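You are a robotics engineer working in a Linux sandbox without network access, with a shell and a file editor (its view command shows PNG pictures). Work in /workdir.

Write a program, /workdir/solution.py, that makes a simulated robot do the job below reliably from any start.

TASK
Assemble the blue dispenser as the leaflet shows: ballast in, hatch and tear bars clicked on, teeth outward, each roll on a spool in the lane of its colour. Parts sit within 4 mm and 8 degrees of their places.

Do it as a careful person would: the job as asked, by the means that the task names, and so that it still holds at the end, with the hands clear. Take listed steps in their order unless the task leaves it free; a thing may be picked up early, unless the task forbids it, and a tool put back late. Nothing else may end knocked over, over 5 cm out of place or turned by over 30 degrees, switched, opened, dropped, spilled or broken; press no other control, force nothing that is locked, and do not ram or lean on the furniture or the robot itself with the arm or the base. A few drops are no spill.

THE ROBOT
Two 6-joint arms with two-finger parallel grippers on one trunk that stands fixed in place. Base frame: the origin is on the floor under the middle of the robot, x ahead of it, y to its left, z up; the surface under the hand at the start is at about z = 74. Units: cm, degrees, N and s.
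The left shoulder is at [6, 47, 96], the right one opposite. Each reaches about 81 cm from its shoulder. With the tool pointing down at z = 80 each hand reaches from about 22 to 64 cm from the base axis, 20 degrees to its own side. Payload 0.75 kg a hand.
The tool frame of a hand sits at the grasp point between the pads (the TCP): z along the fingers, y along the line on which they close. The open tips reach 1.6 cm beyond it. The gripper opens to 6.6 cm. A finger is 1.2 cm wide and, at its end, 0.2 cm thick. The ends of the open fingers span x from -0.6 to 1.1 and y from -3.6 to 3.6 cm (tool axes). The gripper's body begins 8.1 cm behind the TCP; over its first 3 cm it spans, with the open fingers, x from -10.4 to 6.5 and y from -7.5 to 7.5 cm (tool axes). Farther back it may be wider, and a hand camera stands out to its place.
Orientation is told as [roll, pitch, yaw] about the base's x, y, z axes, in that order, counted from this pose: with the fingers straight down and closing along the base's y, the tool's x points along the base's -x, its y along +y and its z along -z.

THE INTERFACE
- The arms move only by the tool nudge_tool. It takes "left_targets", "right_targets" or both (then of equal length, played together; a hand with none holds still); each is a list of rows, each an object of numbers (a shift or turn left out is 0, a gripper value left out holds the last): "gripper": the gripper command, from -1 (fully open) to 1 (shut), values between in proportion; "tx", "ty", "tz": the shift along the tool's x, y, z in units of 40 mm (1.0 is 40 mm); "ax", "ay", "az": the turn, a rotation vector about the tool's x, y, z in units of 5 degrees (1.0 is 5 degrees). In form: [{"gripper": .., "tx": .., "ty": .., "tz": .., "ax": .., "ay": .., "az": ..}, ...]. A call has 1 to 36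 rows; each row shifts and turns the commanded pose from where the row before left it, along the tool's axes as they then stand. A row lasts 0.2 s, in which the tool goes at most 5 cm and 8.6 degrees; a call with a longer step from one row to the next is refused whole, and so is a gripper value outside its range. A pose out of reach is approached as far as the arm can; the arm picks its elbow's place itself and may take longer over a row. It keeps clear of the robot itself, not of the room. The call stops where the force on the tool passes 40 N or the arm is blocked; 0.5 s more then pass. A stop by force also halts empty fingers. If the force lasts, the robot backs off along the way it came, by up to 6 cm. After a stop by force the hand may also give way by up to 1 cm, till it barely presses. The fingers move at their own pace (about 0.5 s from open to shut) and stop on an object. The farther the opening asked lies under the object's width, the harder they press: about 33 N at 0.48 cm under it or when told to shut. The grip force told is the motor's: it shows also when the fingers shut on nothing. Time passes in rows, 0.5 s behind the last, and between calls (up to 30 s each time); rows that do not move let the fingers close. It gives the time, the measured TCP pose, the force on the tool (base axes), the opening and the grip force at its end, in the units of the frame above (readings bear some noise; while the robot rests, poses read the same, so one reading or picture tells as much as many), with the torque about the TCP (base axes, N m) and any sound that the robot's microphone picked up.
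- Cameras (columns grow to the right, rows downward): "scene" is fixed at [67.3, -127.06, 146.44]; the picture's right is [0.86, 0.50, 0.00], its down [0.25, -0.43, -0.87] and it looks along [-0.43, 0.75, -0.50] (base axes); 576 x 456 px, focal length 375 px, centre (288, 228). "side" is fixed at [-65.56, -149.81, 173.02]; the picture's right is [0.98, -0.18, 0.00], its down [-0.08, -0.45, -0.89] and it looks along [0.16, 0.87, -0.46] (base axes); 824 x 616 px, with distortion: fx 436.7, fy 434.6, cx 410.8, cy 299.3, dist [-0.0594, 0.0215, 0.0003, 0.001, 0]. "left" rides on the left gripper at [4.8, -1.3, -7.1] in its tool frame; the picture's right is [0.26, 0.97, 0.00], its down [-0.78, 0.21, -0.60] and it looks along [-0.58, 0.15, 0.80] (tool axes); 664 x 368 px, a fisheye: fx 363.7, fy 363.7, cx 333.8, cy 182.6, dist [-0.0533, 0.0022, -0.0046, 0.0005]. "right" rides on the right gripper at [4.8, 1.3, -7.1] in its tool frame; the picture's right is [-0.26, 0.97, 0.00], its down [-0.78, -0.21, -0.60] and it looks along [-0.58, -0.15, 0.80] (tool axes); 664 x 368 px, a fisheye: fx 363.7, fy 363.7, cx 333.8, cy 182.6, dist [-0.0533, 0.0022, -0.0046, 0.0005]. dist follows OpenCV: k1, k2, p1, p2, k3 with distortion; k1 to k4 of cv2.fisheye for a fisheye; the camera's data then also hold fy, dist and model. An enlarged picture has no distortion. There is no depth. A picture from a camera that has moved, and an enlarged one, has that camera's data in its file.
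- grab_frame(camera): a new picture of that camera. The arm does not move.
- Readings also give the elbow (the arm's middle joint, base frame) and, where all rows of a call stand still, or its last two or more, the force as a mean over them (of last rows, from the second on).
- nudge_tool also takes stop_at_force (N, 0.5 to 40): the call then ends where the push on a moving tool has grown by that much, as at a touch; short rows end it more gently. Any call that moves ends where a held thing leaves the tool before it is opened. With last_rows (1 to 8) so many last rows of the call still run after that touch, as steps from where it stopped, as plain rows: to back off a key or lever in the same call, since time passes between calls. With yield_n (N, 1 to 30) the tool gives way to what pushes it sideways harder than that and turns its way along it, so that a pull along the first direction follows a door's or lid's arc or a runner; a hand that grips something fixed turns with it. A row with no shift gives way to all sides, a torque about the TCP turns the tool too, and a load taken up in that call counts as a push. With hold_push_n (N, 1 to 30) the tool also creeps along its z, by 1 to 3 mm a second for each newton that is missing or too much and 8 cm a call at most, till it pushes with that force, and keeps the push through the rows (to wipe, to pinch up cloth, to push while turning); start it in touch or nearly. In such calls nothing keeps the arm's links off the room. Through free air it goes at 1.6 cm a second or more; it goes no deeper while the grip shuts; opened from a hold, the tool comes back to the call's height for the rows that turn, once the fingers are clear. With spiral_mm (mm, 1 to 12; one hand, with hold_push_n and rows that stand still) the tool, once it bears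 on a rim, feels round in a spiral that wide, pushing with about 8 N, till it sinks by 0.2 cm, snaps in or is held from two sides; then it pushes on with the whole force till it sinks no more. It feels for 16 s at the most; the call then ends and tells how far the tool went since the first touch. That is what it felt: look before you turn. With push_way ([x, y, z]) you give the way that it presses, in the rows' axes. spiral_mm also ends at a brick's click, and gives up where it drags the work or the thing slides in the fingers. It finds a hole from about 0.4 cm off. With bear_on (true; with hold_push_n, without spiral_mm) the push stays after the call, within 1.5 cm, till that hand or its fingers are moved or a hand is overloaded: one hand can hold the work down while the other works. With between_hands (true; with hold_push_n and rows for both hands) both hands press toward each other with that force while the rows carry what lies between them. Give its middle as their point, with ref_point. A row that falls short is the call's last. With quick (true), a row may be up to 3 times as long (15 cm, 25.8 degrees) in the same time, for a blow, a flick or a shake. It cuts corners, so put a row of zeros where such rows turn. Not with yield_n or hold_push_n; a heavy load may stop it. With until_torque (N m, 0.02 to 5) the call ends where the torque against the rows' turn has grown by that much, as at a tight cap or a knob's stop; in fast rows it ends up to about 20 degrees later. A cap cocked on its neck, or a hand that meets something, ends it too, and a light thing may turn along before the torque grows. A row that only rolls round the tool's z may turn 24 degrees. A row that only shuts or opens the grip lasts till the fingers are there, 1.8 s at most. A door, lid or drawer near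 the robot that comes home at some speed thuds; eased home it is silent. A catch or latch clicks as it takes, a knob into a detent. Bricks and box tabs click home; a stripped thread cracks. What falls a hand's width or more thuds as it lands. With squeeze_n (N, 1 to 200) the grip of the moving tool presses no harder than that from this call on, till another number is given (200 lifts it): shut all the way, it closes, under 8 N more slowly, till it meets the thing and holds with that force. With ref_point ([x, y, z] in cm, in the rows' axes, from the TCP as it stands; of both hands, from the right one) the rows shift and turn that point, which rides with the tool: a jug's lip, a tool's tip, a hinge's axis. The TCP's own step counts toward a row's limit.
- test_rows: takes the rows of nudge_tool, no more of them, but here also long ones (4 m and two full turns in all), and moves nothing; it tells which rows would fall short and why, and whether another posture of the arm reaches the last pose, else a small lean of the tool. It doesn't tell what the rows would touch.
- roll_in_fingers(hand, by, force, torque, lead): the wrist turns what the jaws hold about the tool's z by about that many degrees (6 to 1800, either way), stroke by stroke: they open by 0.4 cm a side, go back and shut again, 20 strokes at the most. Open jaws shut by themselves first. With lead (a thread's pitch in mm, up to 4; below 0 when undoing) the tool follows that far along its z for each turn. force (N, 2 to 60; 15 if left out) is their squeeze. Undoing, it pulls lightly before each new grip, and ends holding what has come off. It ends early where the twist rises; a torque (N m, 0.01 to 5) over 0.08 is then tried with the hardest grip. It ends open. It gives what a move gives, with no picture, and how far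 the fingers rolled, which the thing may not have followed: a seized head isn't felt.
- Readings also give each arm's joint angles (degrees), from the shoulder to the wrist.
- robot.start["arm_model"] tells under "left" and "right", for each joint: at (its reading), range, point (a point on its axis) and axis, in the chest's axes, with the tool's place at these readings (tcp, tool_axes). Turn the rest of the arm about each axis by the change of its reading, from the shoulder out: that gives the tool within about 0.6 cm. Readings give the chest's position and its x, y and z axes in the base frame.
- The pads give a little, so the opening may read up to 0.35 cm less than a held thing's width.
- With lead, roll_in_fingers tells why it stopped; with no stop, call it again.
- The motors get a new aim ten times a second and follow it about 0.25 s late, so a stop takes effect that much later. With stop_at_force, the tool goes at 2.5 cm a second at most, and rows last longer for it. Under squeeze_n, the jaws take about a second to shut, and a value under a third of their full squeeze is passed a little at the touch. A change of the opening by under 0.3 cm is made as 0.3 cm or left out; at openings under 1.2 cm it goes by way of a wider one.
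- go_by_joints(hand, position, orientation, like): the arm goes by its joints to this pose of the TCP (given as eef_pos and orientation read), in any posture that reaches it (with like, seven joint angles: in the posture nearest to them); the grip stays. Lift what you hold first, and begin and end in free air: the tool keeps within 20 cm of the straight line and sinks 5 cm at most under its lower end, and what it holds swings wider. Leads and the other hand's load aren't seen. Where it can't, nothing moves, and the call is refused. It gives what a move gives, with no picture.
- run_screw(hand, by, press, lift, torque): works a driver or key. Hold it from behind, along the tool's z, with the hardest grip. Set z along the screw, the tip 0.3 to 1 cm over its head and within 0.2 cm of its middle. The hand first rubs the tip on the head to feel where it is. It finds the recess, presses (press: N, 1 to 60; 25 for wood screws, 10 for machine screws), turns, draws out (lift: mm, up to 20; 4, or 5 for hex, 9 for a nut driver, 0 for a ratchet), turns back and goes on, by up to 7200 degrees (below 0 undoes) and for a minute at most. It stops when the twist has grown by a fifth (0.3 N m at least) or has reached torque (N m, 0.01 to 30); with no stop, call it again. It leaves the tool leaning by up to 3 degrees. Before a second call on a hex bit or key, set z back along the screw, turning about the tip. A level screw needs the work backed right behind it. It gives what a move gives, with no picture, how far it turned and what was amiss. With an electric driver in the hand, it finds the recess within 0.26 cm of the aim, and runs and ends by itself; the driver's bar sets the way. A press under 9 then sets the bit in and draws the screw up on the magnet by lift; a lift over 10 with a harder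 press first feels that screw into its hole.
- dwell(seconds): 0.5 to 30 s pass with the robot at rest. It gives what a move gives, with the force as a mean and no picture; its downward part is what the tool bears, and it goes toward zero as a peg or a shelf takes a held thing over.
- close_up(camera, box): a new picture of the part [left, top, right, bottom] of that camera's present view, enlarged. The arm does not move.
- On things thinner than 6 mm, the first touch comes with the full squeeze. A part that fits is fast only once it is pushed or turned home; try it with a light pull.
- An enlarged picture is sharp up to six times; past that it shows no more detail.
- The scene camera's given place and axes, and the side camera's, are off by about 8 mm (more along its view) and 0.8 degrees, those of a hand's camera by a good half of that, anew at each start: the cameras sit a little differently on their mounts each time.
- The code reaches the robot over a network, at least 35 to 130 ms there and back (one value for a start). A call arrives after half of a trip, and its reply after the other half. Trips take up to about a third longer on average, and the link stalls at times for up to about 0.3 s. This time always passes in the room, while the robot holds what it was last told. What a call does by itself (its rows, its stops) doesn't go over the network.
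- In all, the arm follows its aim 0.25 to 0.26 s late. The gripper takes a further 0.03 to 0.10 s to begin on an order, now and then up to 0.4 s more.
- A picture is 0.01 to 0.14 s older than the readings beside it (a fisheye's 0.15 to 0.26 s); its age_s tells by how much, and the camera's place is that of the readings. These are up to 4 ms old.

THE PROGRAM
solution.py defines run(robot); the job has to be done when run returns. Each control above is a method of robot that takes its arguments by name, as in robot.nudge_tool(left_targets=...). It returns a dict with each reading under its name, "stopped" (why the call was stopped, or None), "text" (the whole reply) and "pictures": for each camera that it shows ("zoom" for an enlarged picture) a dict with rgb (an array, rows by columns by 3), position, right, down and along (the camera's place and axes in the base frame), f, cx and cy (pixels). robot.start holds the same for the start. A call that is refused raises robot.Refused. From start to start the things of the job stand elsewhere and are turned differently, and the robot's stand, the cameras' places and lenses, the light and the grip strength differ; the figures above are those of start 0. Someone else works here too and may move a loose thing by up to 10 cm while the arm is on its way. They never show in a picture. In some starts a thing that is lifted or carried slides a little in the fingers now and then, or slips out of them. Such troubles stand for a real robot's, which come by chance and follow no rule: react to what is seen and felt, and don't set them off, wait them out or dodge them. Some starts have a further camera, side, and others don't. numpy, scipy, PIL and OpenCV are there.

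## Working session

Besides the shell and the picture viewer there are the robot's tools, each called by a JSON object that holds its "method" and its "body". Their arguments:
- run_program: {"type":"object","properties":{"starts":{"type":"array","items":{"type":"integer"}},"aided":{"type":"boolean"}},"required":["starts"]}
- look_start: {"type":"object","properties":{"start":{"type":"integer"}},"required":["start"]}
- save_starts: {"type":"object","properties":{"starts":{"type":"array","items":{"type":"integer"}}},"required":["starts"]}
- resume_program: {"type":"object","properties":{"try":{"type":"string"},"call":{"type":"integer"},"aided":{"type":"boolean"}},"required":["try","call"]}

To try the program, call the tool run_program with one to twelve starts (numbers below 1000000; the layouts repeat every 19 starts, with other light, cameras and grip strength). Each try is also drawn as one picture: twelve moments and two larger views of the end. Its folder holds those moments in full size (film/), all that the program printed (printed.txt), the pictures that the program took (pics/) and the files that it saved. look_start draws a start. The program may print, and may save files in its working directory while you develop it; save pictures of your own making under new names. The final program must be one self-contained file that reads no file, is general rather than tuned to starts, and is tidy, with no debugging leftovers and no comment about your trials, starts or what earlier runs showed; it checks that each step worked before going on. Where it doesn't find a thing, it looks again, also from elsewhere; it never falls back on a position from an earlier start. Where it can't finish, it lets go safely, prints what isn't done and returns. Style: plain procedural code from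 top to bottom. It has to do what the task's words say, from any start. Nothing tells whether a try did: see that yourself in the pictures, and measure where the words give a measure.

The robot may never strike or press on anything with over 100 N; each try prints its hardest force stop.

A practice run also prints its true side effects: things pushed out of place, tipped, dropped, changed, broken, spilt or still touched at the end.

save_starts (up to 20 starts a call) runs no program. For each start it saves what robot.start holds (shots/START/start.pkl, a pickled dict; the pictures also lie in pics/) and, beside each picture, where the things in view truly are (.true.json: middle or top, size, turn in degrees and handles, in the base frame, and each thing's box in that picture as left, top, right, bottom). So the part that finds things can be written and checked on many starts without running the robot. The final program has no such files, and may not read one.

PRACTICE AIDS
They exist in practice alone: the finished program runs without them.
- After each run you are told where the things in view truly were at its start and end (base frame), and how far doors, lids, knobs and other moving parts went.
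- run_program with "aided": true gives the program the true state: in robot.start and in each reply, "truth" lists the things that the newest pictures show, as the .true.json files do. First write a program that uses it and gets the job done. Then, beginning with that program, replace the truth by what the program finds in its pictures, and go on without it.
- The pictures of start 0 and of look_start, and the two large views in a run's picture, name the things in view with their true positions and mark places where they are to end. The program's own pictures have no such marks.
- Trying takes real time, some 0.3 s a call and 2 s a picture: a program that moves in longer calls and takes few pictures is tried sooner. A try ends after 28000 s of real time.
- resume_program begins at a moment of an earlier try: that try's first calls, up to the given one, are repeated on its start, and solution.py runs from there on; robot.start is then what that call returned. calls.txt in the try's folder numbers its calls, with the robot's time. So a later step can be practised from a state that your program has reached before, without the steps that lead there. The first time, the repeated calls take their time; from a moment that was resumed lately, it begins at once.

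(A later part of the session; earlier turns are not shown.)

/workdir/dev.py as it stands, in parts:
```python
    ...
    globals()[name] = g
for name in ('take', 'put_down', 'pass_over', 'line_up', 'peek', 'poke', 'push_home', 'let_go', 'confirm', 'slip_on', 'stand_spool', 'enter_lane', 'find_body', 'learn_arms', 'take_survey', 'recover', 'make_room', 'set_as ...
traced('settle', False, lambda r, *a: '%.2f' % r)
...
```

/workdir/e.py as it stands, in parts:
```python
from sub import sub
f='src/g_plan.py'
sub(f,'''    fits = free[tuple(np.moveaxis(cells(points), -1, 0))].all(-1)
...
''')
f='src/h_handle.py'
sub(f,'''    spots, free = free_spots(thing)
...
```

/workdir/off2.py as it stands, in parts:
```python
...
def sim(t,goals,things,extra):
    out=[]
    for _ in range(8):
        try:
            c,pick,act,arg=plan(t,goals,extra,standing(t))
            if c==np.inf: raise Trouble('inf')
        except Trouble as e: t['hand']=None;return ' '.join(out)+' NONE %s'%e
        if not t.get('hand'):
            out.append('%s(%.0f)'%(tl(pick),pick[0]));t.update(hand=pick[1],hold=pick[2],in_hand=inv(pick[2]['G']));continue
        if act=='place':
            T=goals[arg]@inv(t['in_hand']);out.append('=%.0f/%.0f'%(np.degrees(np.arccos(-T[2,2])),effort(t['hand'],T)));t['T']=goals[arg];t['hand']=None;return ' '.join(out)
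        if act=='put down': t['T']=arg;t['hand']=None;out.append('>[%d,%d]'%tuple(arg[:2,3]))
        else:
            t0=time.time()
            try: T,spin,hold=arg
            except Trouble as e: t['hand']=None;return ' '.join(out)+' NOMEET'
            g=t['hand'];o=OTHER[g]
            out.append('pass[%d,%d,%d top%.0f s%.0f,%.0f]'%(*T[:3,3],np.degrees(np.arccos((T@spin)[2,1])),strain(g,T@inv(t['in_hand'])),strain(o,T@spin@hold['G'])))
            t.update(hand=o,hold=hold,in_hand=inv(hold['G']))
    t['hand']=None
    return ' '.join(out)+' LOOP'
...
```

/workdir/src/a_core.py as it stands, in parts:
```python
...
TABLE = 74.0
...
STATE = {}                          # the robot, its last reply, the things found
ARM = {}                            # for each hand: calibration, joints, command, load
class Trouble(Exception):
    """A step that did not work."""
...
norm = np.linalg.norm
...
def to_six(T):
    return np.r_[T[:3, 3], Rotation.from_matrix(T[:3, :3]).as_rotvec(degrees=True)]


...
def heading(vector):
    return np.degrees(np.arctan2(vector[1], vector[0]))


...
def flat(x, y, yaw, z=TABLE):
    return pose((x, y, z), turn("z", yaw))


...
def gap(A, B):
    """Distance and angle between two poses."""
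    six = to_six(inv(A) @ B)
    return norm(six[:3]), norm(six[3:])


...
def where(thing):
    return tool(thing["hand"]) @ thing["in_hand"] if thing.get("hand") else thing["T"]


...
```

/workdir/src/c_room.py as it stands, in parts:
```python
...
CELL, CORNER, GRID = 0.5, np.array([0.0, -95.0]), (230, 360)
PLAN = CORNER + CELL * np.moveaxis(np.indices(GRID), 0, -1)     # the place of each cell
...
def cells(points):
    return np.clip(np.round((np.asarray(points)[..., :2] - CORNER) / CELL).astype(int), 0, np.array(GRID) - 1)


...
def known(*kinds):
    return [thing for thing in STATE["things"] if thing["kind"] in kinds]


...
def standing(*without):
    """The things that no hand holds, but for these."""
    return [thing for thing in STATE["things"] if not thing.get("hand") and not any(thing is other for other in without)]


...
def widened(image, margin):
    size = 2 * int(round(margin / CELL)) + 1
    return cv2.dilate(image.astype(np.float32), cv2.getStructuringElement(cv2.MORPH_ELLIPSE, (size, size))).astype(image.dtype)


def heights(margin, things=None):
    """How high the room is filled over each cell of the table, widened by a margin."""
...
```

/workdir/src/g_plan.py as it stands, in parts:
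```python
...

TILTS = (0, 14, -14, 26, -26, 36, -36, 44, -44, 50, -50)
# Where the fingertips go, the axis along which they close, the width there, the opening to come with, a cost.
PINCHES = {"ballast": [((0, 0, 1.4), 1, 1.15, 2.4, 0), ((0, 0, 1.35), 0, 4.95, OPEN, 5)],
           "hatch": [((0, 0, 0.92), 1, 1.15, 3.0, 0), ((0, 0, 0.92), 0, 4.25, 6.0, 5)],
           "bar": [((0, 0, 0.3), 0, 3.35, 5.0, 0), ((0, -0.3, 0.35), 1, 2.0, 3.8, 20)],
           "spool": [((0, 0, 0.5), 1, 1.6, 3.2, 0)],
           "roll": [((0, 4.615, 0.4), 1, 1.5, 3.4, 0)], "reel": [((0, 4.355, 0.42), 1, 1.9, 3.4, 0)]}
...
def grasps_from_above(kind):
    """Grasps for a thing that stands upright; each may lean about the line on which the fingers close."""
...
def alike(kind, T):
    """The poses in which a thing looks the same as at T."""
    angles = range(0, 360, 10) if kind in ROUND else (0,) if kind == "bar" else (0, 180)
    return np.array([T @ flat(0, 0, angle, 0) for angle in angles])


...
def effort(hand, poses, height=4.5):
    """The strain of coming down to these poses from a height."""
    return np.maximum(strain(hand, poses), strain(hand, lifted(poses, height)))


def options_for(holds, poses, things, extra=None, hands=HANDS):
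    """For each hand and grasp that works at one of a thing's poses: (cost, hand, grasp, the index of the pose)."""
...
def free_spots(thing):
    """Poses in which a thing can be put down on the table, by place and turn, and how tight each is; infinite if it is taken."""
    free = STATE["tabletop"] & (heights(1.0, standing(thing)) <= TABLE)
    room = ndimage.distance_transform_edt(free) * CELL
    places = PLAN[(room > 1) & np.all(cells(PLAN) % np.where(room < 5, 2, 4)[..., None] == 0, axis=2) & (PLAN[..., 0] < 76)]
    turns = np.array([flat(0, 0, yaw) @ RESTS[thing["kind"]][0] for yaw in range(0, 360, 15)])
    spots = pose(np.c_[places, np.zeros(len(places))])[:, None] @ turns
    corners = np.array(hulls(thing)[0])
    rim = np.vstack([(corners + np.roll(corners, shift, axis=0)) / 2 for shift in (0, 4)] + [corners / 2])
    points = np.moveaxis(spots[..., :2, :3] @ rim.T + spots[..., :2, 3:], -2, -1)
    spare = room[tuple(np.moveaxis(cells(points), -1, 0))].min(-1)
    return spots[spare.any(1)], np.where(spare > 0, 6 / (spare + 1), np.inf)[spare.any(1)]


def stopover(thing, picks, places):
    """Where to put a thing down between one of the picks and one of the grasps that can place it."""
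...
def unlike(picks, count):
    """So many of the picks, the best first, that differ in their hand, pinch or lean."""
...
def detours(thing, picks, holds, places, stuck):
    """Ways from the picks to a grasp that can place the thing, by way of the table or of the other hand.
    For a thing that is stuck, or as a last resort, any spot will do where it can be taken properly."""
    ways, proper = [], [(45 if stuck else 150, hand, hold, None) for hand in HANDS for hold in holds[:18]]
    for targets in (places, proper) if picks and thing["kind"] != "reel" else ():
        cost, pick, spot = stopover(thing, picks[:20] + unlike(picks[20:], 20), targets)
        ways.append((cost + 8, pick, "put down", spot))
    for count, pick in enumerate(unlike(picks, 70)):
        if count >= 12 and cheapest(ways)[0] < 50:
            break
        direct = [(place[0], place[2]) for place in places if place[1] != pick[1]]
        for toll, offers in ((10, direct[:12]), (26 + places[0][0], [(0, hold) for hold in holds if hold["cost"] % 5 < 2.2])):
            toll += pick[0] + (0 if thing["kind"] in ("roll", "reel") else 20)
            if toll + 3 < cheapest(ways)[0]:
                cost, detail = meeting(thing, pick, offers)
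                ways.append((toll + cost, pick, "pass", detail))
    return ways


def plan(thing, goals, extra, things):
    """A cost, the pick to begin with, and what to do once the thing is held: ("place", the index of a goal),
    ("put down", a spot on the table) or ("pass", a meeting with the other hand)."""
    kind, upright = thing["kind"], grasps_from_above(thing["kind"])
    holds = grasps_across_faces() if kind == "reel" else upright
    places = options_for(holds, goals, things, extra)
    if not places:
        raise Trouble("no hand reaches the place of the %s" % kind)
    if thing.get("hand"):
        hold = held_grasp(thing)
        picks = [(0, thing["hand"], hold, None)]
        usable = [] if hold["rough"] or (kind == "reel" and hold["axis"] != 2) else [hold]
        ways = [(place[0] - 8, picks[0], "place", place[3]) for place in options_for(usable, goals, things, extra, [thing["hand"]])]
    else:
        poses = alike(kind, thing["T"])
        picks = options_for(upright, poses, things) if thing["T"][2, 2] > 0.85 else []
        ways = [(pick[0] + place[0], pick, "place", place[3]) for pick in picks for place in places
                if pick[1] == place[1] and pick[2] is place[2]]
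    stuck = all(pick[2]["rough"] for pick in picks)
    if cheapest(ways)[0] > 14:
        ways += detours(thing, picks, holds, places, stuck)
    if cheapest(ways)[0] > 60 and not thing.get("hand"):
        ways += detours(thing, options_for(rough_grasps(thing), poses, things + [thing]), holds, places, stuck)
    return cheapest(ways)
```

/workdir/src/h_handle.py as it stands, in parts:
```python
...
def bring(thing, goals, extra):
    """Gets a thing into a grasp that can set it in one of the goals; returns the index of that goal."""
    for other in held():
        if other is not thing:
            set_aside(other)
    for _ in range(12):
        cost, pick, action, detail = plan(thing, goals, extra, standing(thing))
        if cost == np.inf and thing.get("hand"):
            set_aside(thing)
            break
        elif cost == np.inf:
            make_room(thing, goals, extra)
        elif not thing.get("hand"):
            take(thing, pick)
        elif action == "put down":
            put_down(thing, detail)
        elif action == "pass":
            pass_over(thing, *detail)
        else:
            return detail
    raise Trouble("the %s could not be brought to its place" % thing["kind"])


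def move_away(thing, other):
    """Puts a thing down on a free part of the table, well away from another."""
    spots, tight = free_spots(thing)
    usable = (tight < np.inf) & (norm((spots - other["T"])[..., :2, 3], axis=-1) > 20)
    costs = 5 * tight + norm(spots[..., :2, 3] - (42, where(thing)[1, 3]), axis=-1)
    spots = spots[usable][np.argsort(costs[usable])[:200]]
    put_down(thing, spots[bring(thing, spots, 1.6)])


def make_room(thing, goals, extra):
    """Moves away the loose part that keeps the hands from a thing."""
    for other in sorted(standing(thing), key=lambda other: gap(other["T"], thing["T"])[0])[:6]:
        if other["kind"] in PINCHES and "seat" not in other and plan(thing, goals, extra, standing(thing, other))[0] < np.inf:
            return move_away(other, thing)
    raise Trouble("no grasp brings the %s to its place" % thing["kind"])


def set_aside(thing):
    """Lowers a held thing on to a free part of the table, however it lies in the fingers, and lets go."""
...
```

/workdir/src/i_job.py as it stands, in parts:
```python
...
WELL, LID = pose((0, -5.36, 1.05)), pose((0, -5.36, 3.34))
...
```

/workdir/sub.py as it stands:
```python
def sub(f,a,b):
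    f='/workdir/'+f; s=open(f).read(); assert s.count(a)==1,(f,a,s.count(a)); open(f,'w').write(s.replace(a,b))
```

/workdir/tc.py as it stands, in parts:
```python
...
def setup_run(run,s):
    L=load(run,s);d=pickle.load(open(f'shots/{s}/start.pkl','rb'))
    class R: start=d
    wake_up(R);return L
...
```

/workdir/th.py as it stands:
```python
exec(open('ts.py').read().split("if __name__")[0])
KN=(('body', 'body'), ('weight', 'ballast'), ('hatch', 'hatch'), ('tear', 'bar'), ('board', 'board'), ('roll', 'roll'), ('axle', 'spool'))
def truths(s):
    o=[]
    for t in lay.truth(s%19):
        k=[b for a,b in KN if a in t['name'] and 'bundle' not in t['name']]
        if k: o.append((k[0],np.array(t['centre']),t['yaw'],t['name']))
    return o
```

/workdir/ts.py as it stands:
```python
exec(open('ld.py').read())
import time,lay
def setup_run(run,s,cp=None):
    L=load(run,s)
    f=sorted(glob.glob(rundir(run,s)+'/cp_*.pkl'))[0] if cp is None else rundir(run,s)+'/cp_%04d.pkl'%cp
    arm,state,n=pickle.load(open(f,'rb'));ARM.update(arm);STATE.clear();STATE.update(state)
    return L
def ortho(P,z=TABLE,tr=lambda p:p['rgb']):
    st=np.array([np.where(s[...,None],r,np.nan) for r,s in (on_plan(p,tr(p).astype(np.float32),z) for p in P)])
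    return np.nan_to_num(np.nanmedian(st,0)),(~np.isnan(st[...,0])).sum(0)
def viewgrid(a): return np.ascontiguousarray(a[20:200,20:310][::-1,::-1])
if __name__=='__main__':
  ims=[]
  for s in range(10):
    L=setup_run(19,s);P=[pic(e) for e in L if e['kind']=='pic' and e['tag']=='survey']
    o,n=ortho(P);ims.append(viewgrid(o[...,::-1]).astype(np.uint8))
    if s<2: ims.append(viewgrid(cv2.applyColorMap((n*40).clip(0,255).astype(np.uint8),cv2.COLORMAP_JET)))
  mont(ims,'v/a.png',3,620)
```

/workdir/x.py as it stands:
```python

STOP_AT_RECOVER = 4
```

```bash
cd /workdir && cat > t8.py <<'E'
exec(open('th.py').read())
L=setup_run(31,55,110)
t=known('hatch')[0]
def draw(t,name):
    free = STATE["tabletop"] & (heights(1.0, standing(t)) <= TABLE)
    img=np.zeros(GRID+(3,),np.uint8)
    img[STATE['tabletop']]=(90,90,90); img[free]=(0,160,0); img[STATE['clutter']>TABLE]=(0,0,200)
    img[heights(0,standing(t))>np.maximum(STATE['clutter'],TABLE)]=(200,100,0)
    for x in range(20,90,10): img[int(x/CELL),::4]=255
    for y in range(-60,60,10): img[::4,int((y+95)/CELL)]=255
    cv2.imwrite(name,cv2.resize(viewgrid(img),None,fx=4,fy=4,interpolation=cv2.INTER_NEAREST))
draw(t,'v/a.png')
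for x in STATE['things']: print(x['kind'],to_six(x['T']).round(1))
E
python3 t8.py
```

```text
body [44.9 -8.4 74.1  0.   0.  66.1]
roll [43.1 29.5 75.5  0.   0.  -0. ]
roll [61.6 27.1 75.5  0.   0.   0. ]
roll [ 34.8 -39.4  75.5   0.    0.    1.5]
spool [44.8 13.9 76.7  0.   0.   0. ]
spool [34.8 13.8 76.7  0.   0.  -0. ]
spool [54.8 13.9 76.7  0.   0.  -1.9]
board [44.8 13.8 74.   0.   0.  89.8]
hatch [64.3  6.5 74.   0.   0.  64.4]
ballast [ 49.8 -10.6  75.2   0.    0.   66.1]
bar [  44.3  -40.    74.    -0.    -0.  -168.4]
bar [  39.6  -26.1   74.    -0.    -0.  -140.2]
bar [ 52.7 -33.   74.    0.    0.  -18.3]
```

View /workdir/v/a.png

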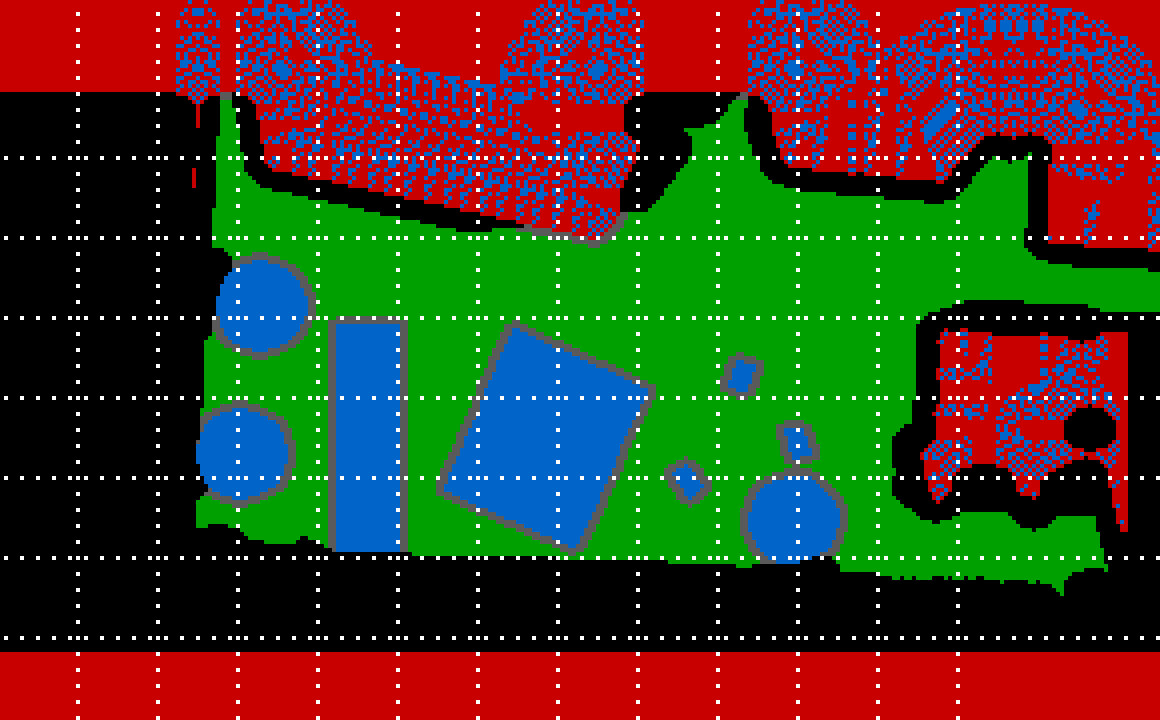

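```bash
cd /workdir && cat > t8.py <<'E'
exec(open('th.py').read())
L=setup_run(31,55,219)
t=known('hatch')[0]
print(to_six(where(t)))
t['T']=flat(40,21,heading(where(t)[:3,0]));t['hand']=None;ARM['left']['holds']=None
B=known('body')[0]['T'];goals=alike('hatch',B@LID)
up=grasps_from_above('hatch');things=standing(t)
places=options_for(up,goals,things,1.0);print([ (round(p[0],1),p[1],p[2]['width']) for p in places])
picks=options_for(up,alike('hatch',t['T']),things);print([ (round(p[0],1),p[1],p[2]['width']) for p in picks])
spots,tight=free_spots(t)
for i in range(len(spots)):
    x,y=spots[i,0,:2,3]
    if x<39 and -5<y<10:
        a=np.array([effort(h,spots[i]@hold['G']) for _,h,hold,_ in picks]).min(0)
        b=np.array([effort(h,spots[i]@hold['G']) for _,h,hold,_ in places]).min(0)
        ok=tight[i]<np.inf
        print(x,y,[(15*j,round(tight[i,j],1),round(a[j],1),round(b[j],1)) for j in np.where(ok)[0]])
print(stopover(t,picks[:20]+unlike(picks[20:],20),places))
E
python3 t8.py
```

```text
[ 39.43  21.3   77.83   0.6   -0.18 179.35]
[(np.float64(0.9), 'right', 1.15), (np.float64(0.9), 'right', 1.15), (np.float64(1.0), 'right', 1.15), (np.float64(1.0), 'right', 1.15), (np.float64(1.0), 'right', 1.15), (np.float64(1.0), 'right', 1.15), (np.float64(1.6), 'right', 1.15), (np.float64(1.6), 'right', 1.15), (np.float64(3.1), 'right', 4.25), (np.float64(3.1), 'right', 4.25), (np.float64(3.1), 'right', 4.25), (np.float64(3.1), 'right', 4.25), (np.float64(3.2), 'right', 4.25), (np.float64(3.2), 'right', 4.25), (np.float64(3.6), 'right', 4.25), (np.float64(3.6), 'right', 4.25)]
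[(np.float64(0.5), 'left', 1.15), (np.float64(0.5), 'left', 1.15), (np.float64(0.7), 'left', 1.15), (np.float64(0.7), 'left', 1.15), (np.float64(1.1), 'left', 1.15), (np.float64(1.1), 'left', 1.15), (np.float64(2.9), 'left', 4.25), (np.float64(2.9), 'left', 4.25), (np.float64(3.1), 'left', 4.25), (np.float64(3.1), 'left', 4.25), (np.float64(3.1), 'left', 4.25), (np.float64(3.1), 'left', 4.25), (np.float64(3.2), 'left', 1.15), (np.float64(3.2), 'left', 1.15), (np.float64(3.7), 'left', 4.25), (np.float64(3.7), 'left', 4.25), (np.float64(4.6), 'left', 4.25), (np.float64(4.6), 'left', 4.25)]
(inf, None, None)
```

```bash
cd /workdir && python3 - <<'E'
from sub import sub
sub('src/g_plan.py', '''    free = STATE["tabletop"] & (heights(1.0, standing(thing)) <= TABLE)
    room = ndimage.distance_transform_edt(free) * CELL
    places = PLAN[(room > 1) & np.all(cells(PLAN) % np.where(room < 5, 2, 4)[..., None] == 0, axis=2) & (PLAN[..., 0] < 76)]
''', '''    room = ndimage.distance_transform_edt(widened(STATE["tabletop"], 2) & (heights(0.5, standing(thing)) <= TABLE)) * CELL
    sampled = np.all(cells(PLAN) % np.where(room < 5, 2, 4)[..., None] == 0, axis=2)
    places = PLAN[sampled & STATE["tabletop"] & (room > 1.5) & (PLAN[..., 0] < 76)]
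''')
sub('src/g_plan.py', "np.where(spare > 0, 6 / (spare + 1), np.inf)", "np.where(spare > 0, 6 / (spare + 0.1), np.inf)")
sub('src/g_plan.py', "def plan(thing, goals, extra, things):", "def plan(thing, goals, extra):")
sub('src/g_plan.py', '''    kind, upright = thing["kind"], grasps_from_above(thing["kind"])
''', '''    kind, upright, things = thing["kind"], grasps_from_above(thing["kind"]), standing(thing)
''')
sub('src/g_plan.py', "(45 if stuck else 150, hand", "(45 if stuck else LAST_RESORT, hand")
sub('src/g_plan.py', "TILTS = (0, 14,", "LAST_RESORT = 150\nTILTS = (0, 14,")
sub('src/h_handle.py', '''        cost, pick, action, detail = plan(thing, goals, extra, standing(thing))
        if cost == np.inf and thing.get("hand"):
            set_aside(thing)
            break
        elif cost == np.inf:
            make_room(thing, goals, extra)
        elif not thing.get("hand"):
''', '''        cost, pick, action, detail = plan(thing, goals, extra)
        hindrance = in_the_way(thing, goals, extra, cost) if cost > LAST_RESORT and not thing.get("hand") else None
        if hindrance:
            move_away(hindrance, thing)
        elif cost == np.inf:
            break
        elif not thing.get("hand"):
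''')
sub('src/h_handle.py', '''            return detail
    raise Trouble("the %s could not be brought''', '''            return detail
    if thing.get("hand"):
        set_aside(thing)
    raise Trouble("the %s could not be brought''')
sub('src/h_handle.py', '''    """Puts a thing down on a free part of the table, well away from another."""
    spots, tight = free_spots(thing)
    usable = (tight < np.inf) & (norm((spots - other["T"])[..., :2, 3], axis=-1) > 20)
''', '''    """Puts a thing down on a free part of the table, well away from where it is and from another."""
    spots, tight = free_spots(thing)
    usable = (tight < np.inf) & (norm((spots - other["T"])[..., :2, 3], axis=-1) > 20) \\
        & (norm((spots - where(thing))[..., :2, 3], axis=-1) > 10)
''')
sub('src/h_handle.py', '''def make_room(thing, goals, extra):
    """Moves away the loose part that keeps the hands from a thing."""
    for other in sorted(standing(thing), key=lambda other: gap(other["T"], thing["T"])[0])[:6]:
        if other["kind"] in PINCHES and "seat" not in other and plan(thing, goals, extra, standing(thing, other))[0] < np.inf:
            return move_away(other, thing)
    raise Trouble("no grasp brings the %s to its place" % thing["kind"])
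''', '''def in_the_way(thing, goals, extra, cost):
    """A loose part without which a thing could be brought to its goals at much less cost, or None."""
    everything = STATE["things"]
    for other in sorted(standing(thing), key=lambda other: gap(other["T"], thing["T"])[0]):
        if other["kind"] in PINCHES and "seat" not in other:
            STATE["things"] = standing(other)
            eased = plan(thing, goals, extra)[0]
            STATE["things"] = everything
            if eased < cost - 50:
                return other
    return None
''')
sub('dev.py', "'make_room'", "'in_the_way'")
sub('off2.py', "plan(t,goals,extra,standing(t))", "plan(t,goals,extra)")
E
./build.sh dev.py x.py; cat ld.py | head -20
cat > t8.py <<'E'
exec(open('th.py').read())
def bp(r): 
    return '%.1f %s %s %s'%(r[0], r[1] and (r[1][1],r[1][2]['width'],r[1][2]['rough']), r[2], r[3] if r[2]!='put down' else to_six(r[3]).round(0)) if r[2]!='pass' else '%.1f pass'%r[0]
L=setup_run(31,55,219)
t=known('hatch')[0]
t['T']=flat(40,21,heading(where(t)[:3,0]));t['hand']=None;ARM['left']['holds']=None
B=known('body')[0]['T'];goals=alike('hatch',B@LID)
print(bp(plan(t,goals,1.0)))
L=setup_run(31,55,110);t=known('hatch')[0]
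t0=time.time();r=plan(t,goals,1.0);print(bp(r),time.time()-t0)
o=in_the_way(t,goals,1.0,r[0]);print(o and (o['kind'],o['T'][:2,3]),time.time()-t0)
STATE['things']=standing(o)
for i in range(3):
    r=plan(t,goals,1.0);print(bp(r))
    if r[2]!='put down':break
    t['T']=r[3]
E
python3 t8.py
```

```text
unused: ['STOP_AT_RECOVER']
import glob,pickle,sys
for f in sorted(glob.glob('/workdir/src/[a-z]_*.py')): exec(open(f).read())
np.set_printoptions(precision=2,suppress=True,linewidth=220)
from mont import mont
def rundir(n,s=None): return sorted(glob.glob(f'/workdir/runs/{int(n):03d}_start{"*" if s is None else s}'))[0]
def load(n,s=None): return pickle.load(open(rundir(n,s)+'/log.pkl','rb'))
def pic(e):
    p=dict(e['pic']);p['rgb']=cv2.imdecode(p['png'],1);p['maps']={}
    p['smooth']=cv2.GaussianBlur(np.sqrt(p['rgb'].astype(np.float32)+10),(0,0),0.8);return p
def bgr(p,g=0.8): return np.ascontiguousarray((255*(p['rgb'][...,::-1]/255.)**g).astype(np.uint8))
def draw(m,p,T,img=None,col=(0,0,255)):
    a=bgr(p) if img is None else img
    s=visible(m,p,T)
    if len(s['points']):
        for u,v in project(p,apply(T,s['points'])): cv2.circle(a,(int(round(u)),int(round(v))),1,col,-1)
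    return a
15.8 ('left', 1.15, False) put down [32.  0. 74.  0.  0. 75.]
inf None None None 2.501394510269165
('spool', array([54.77, 13.92])) 4.187665939331055
27.4 ('left', 4.25, False) put down [31.  1. 74.  0.  0. 90.]
1.5 ('right', 1.15, False) place 0
```

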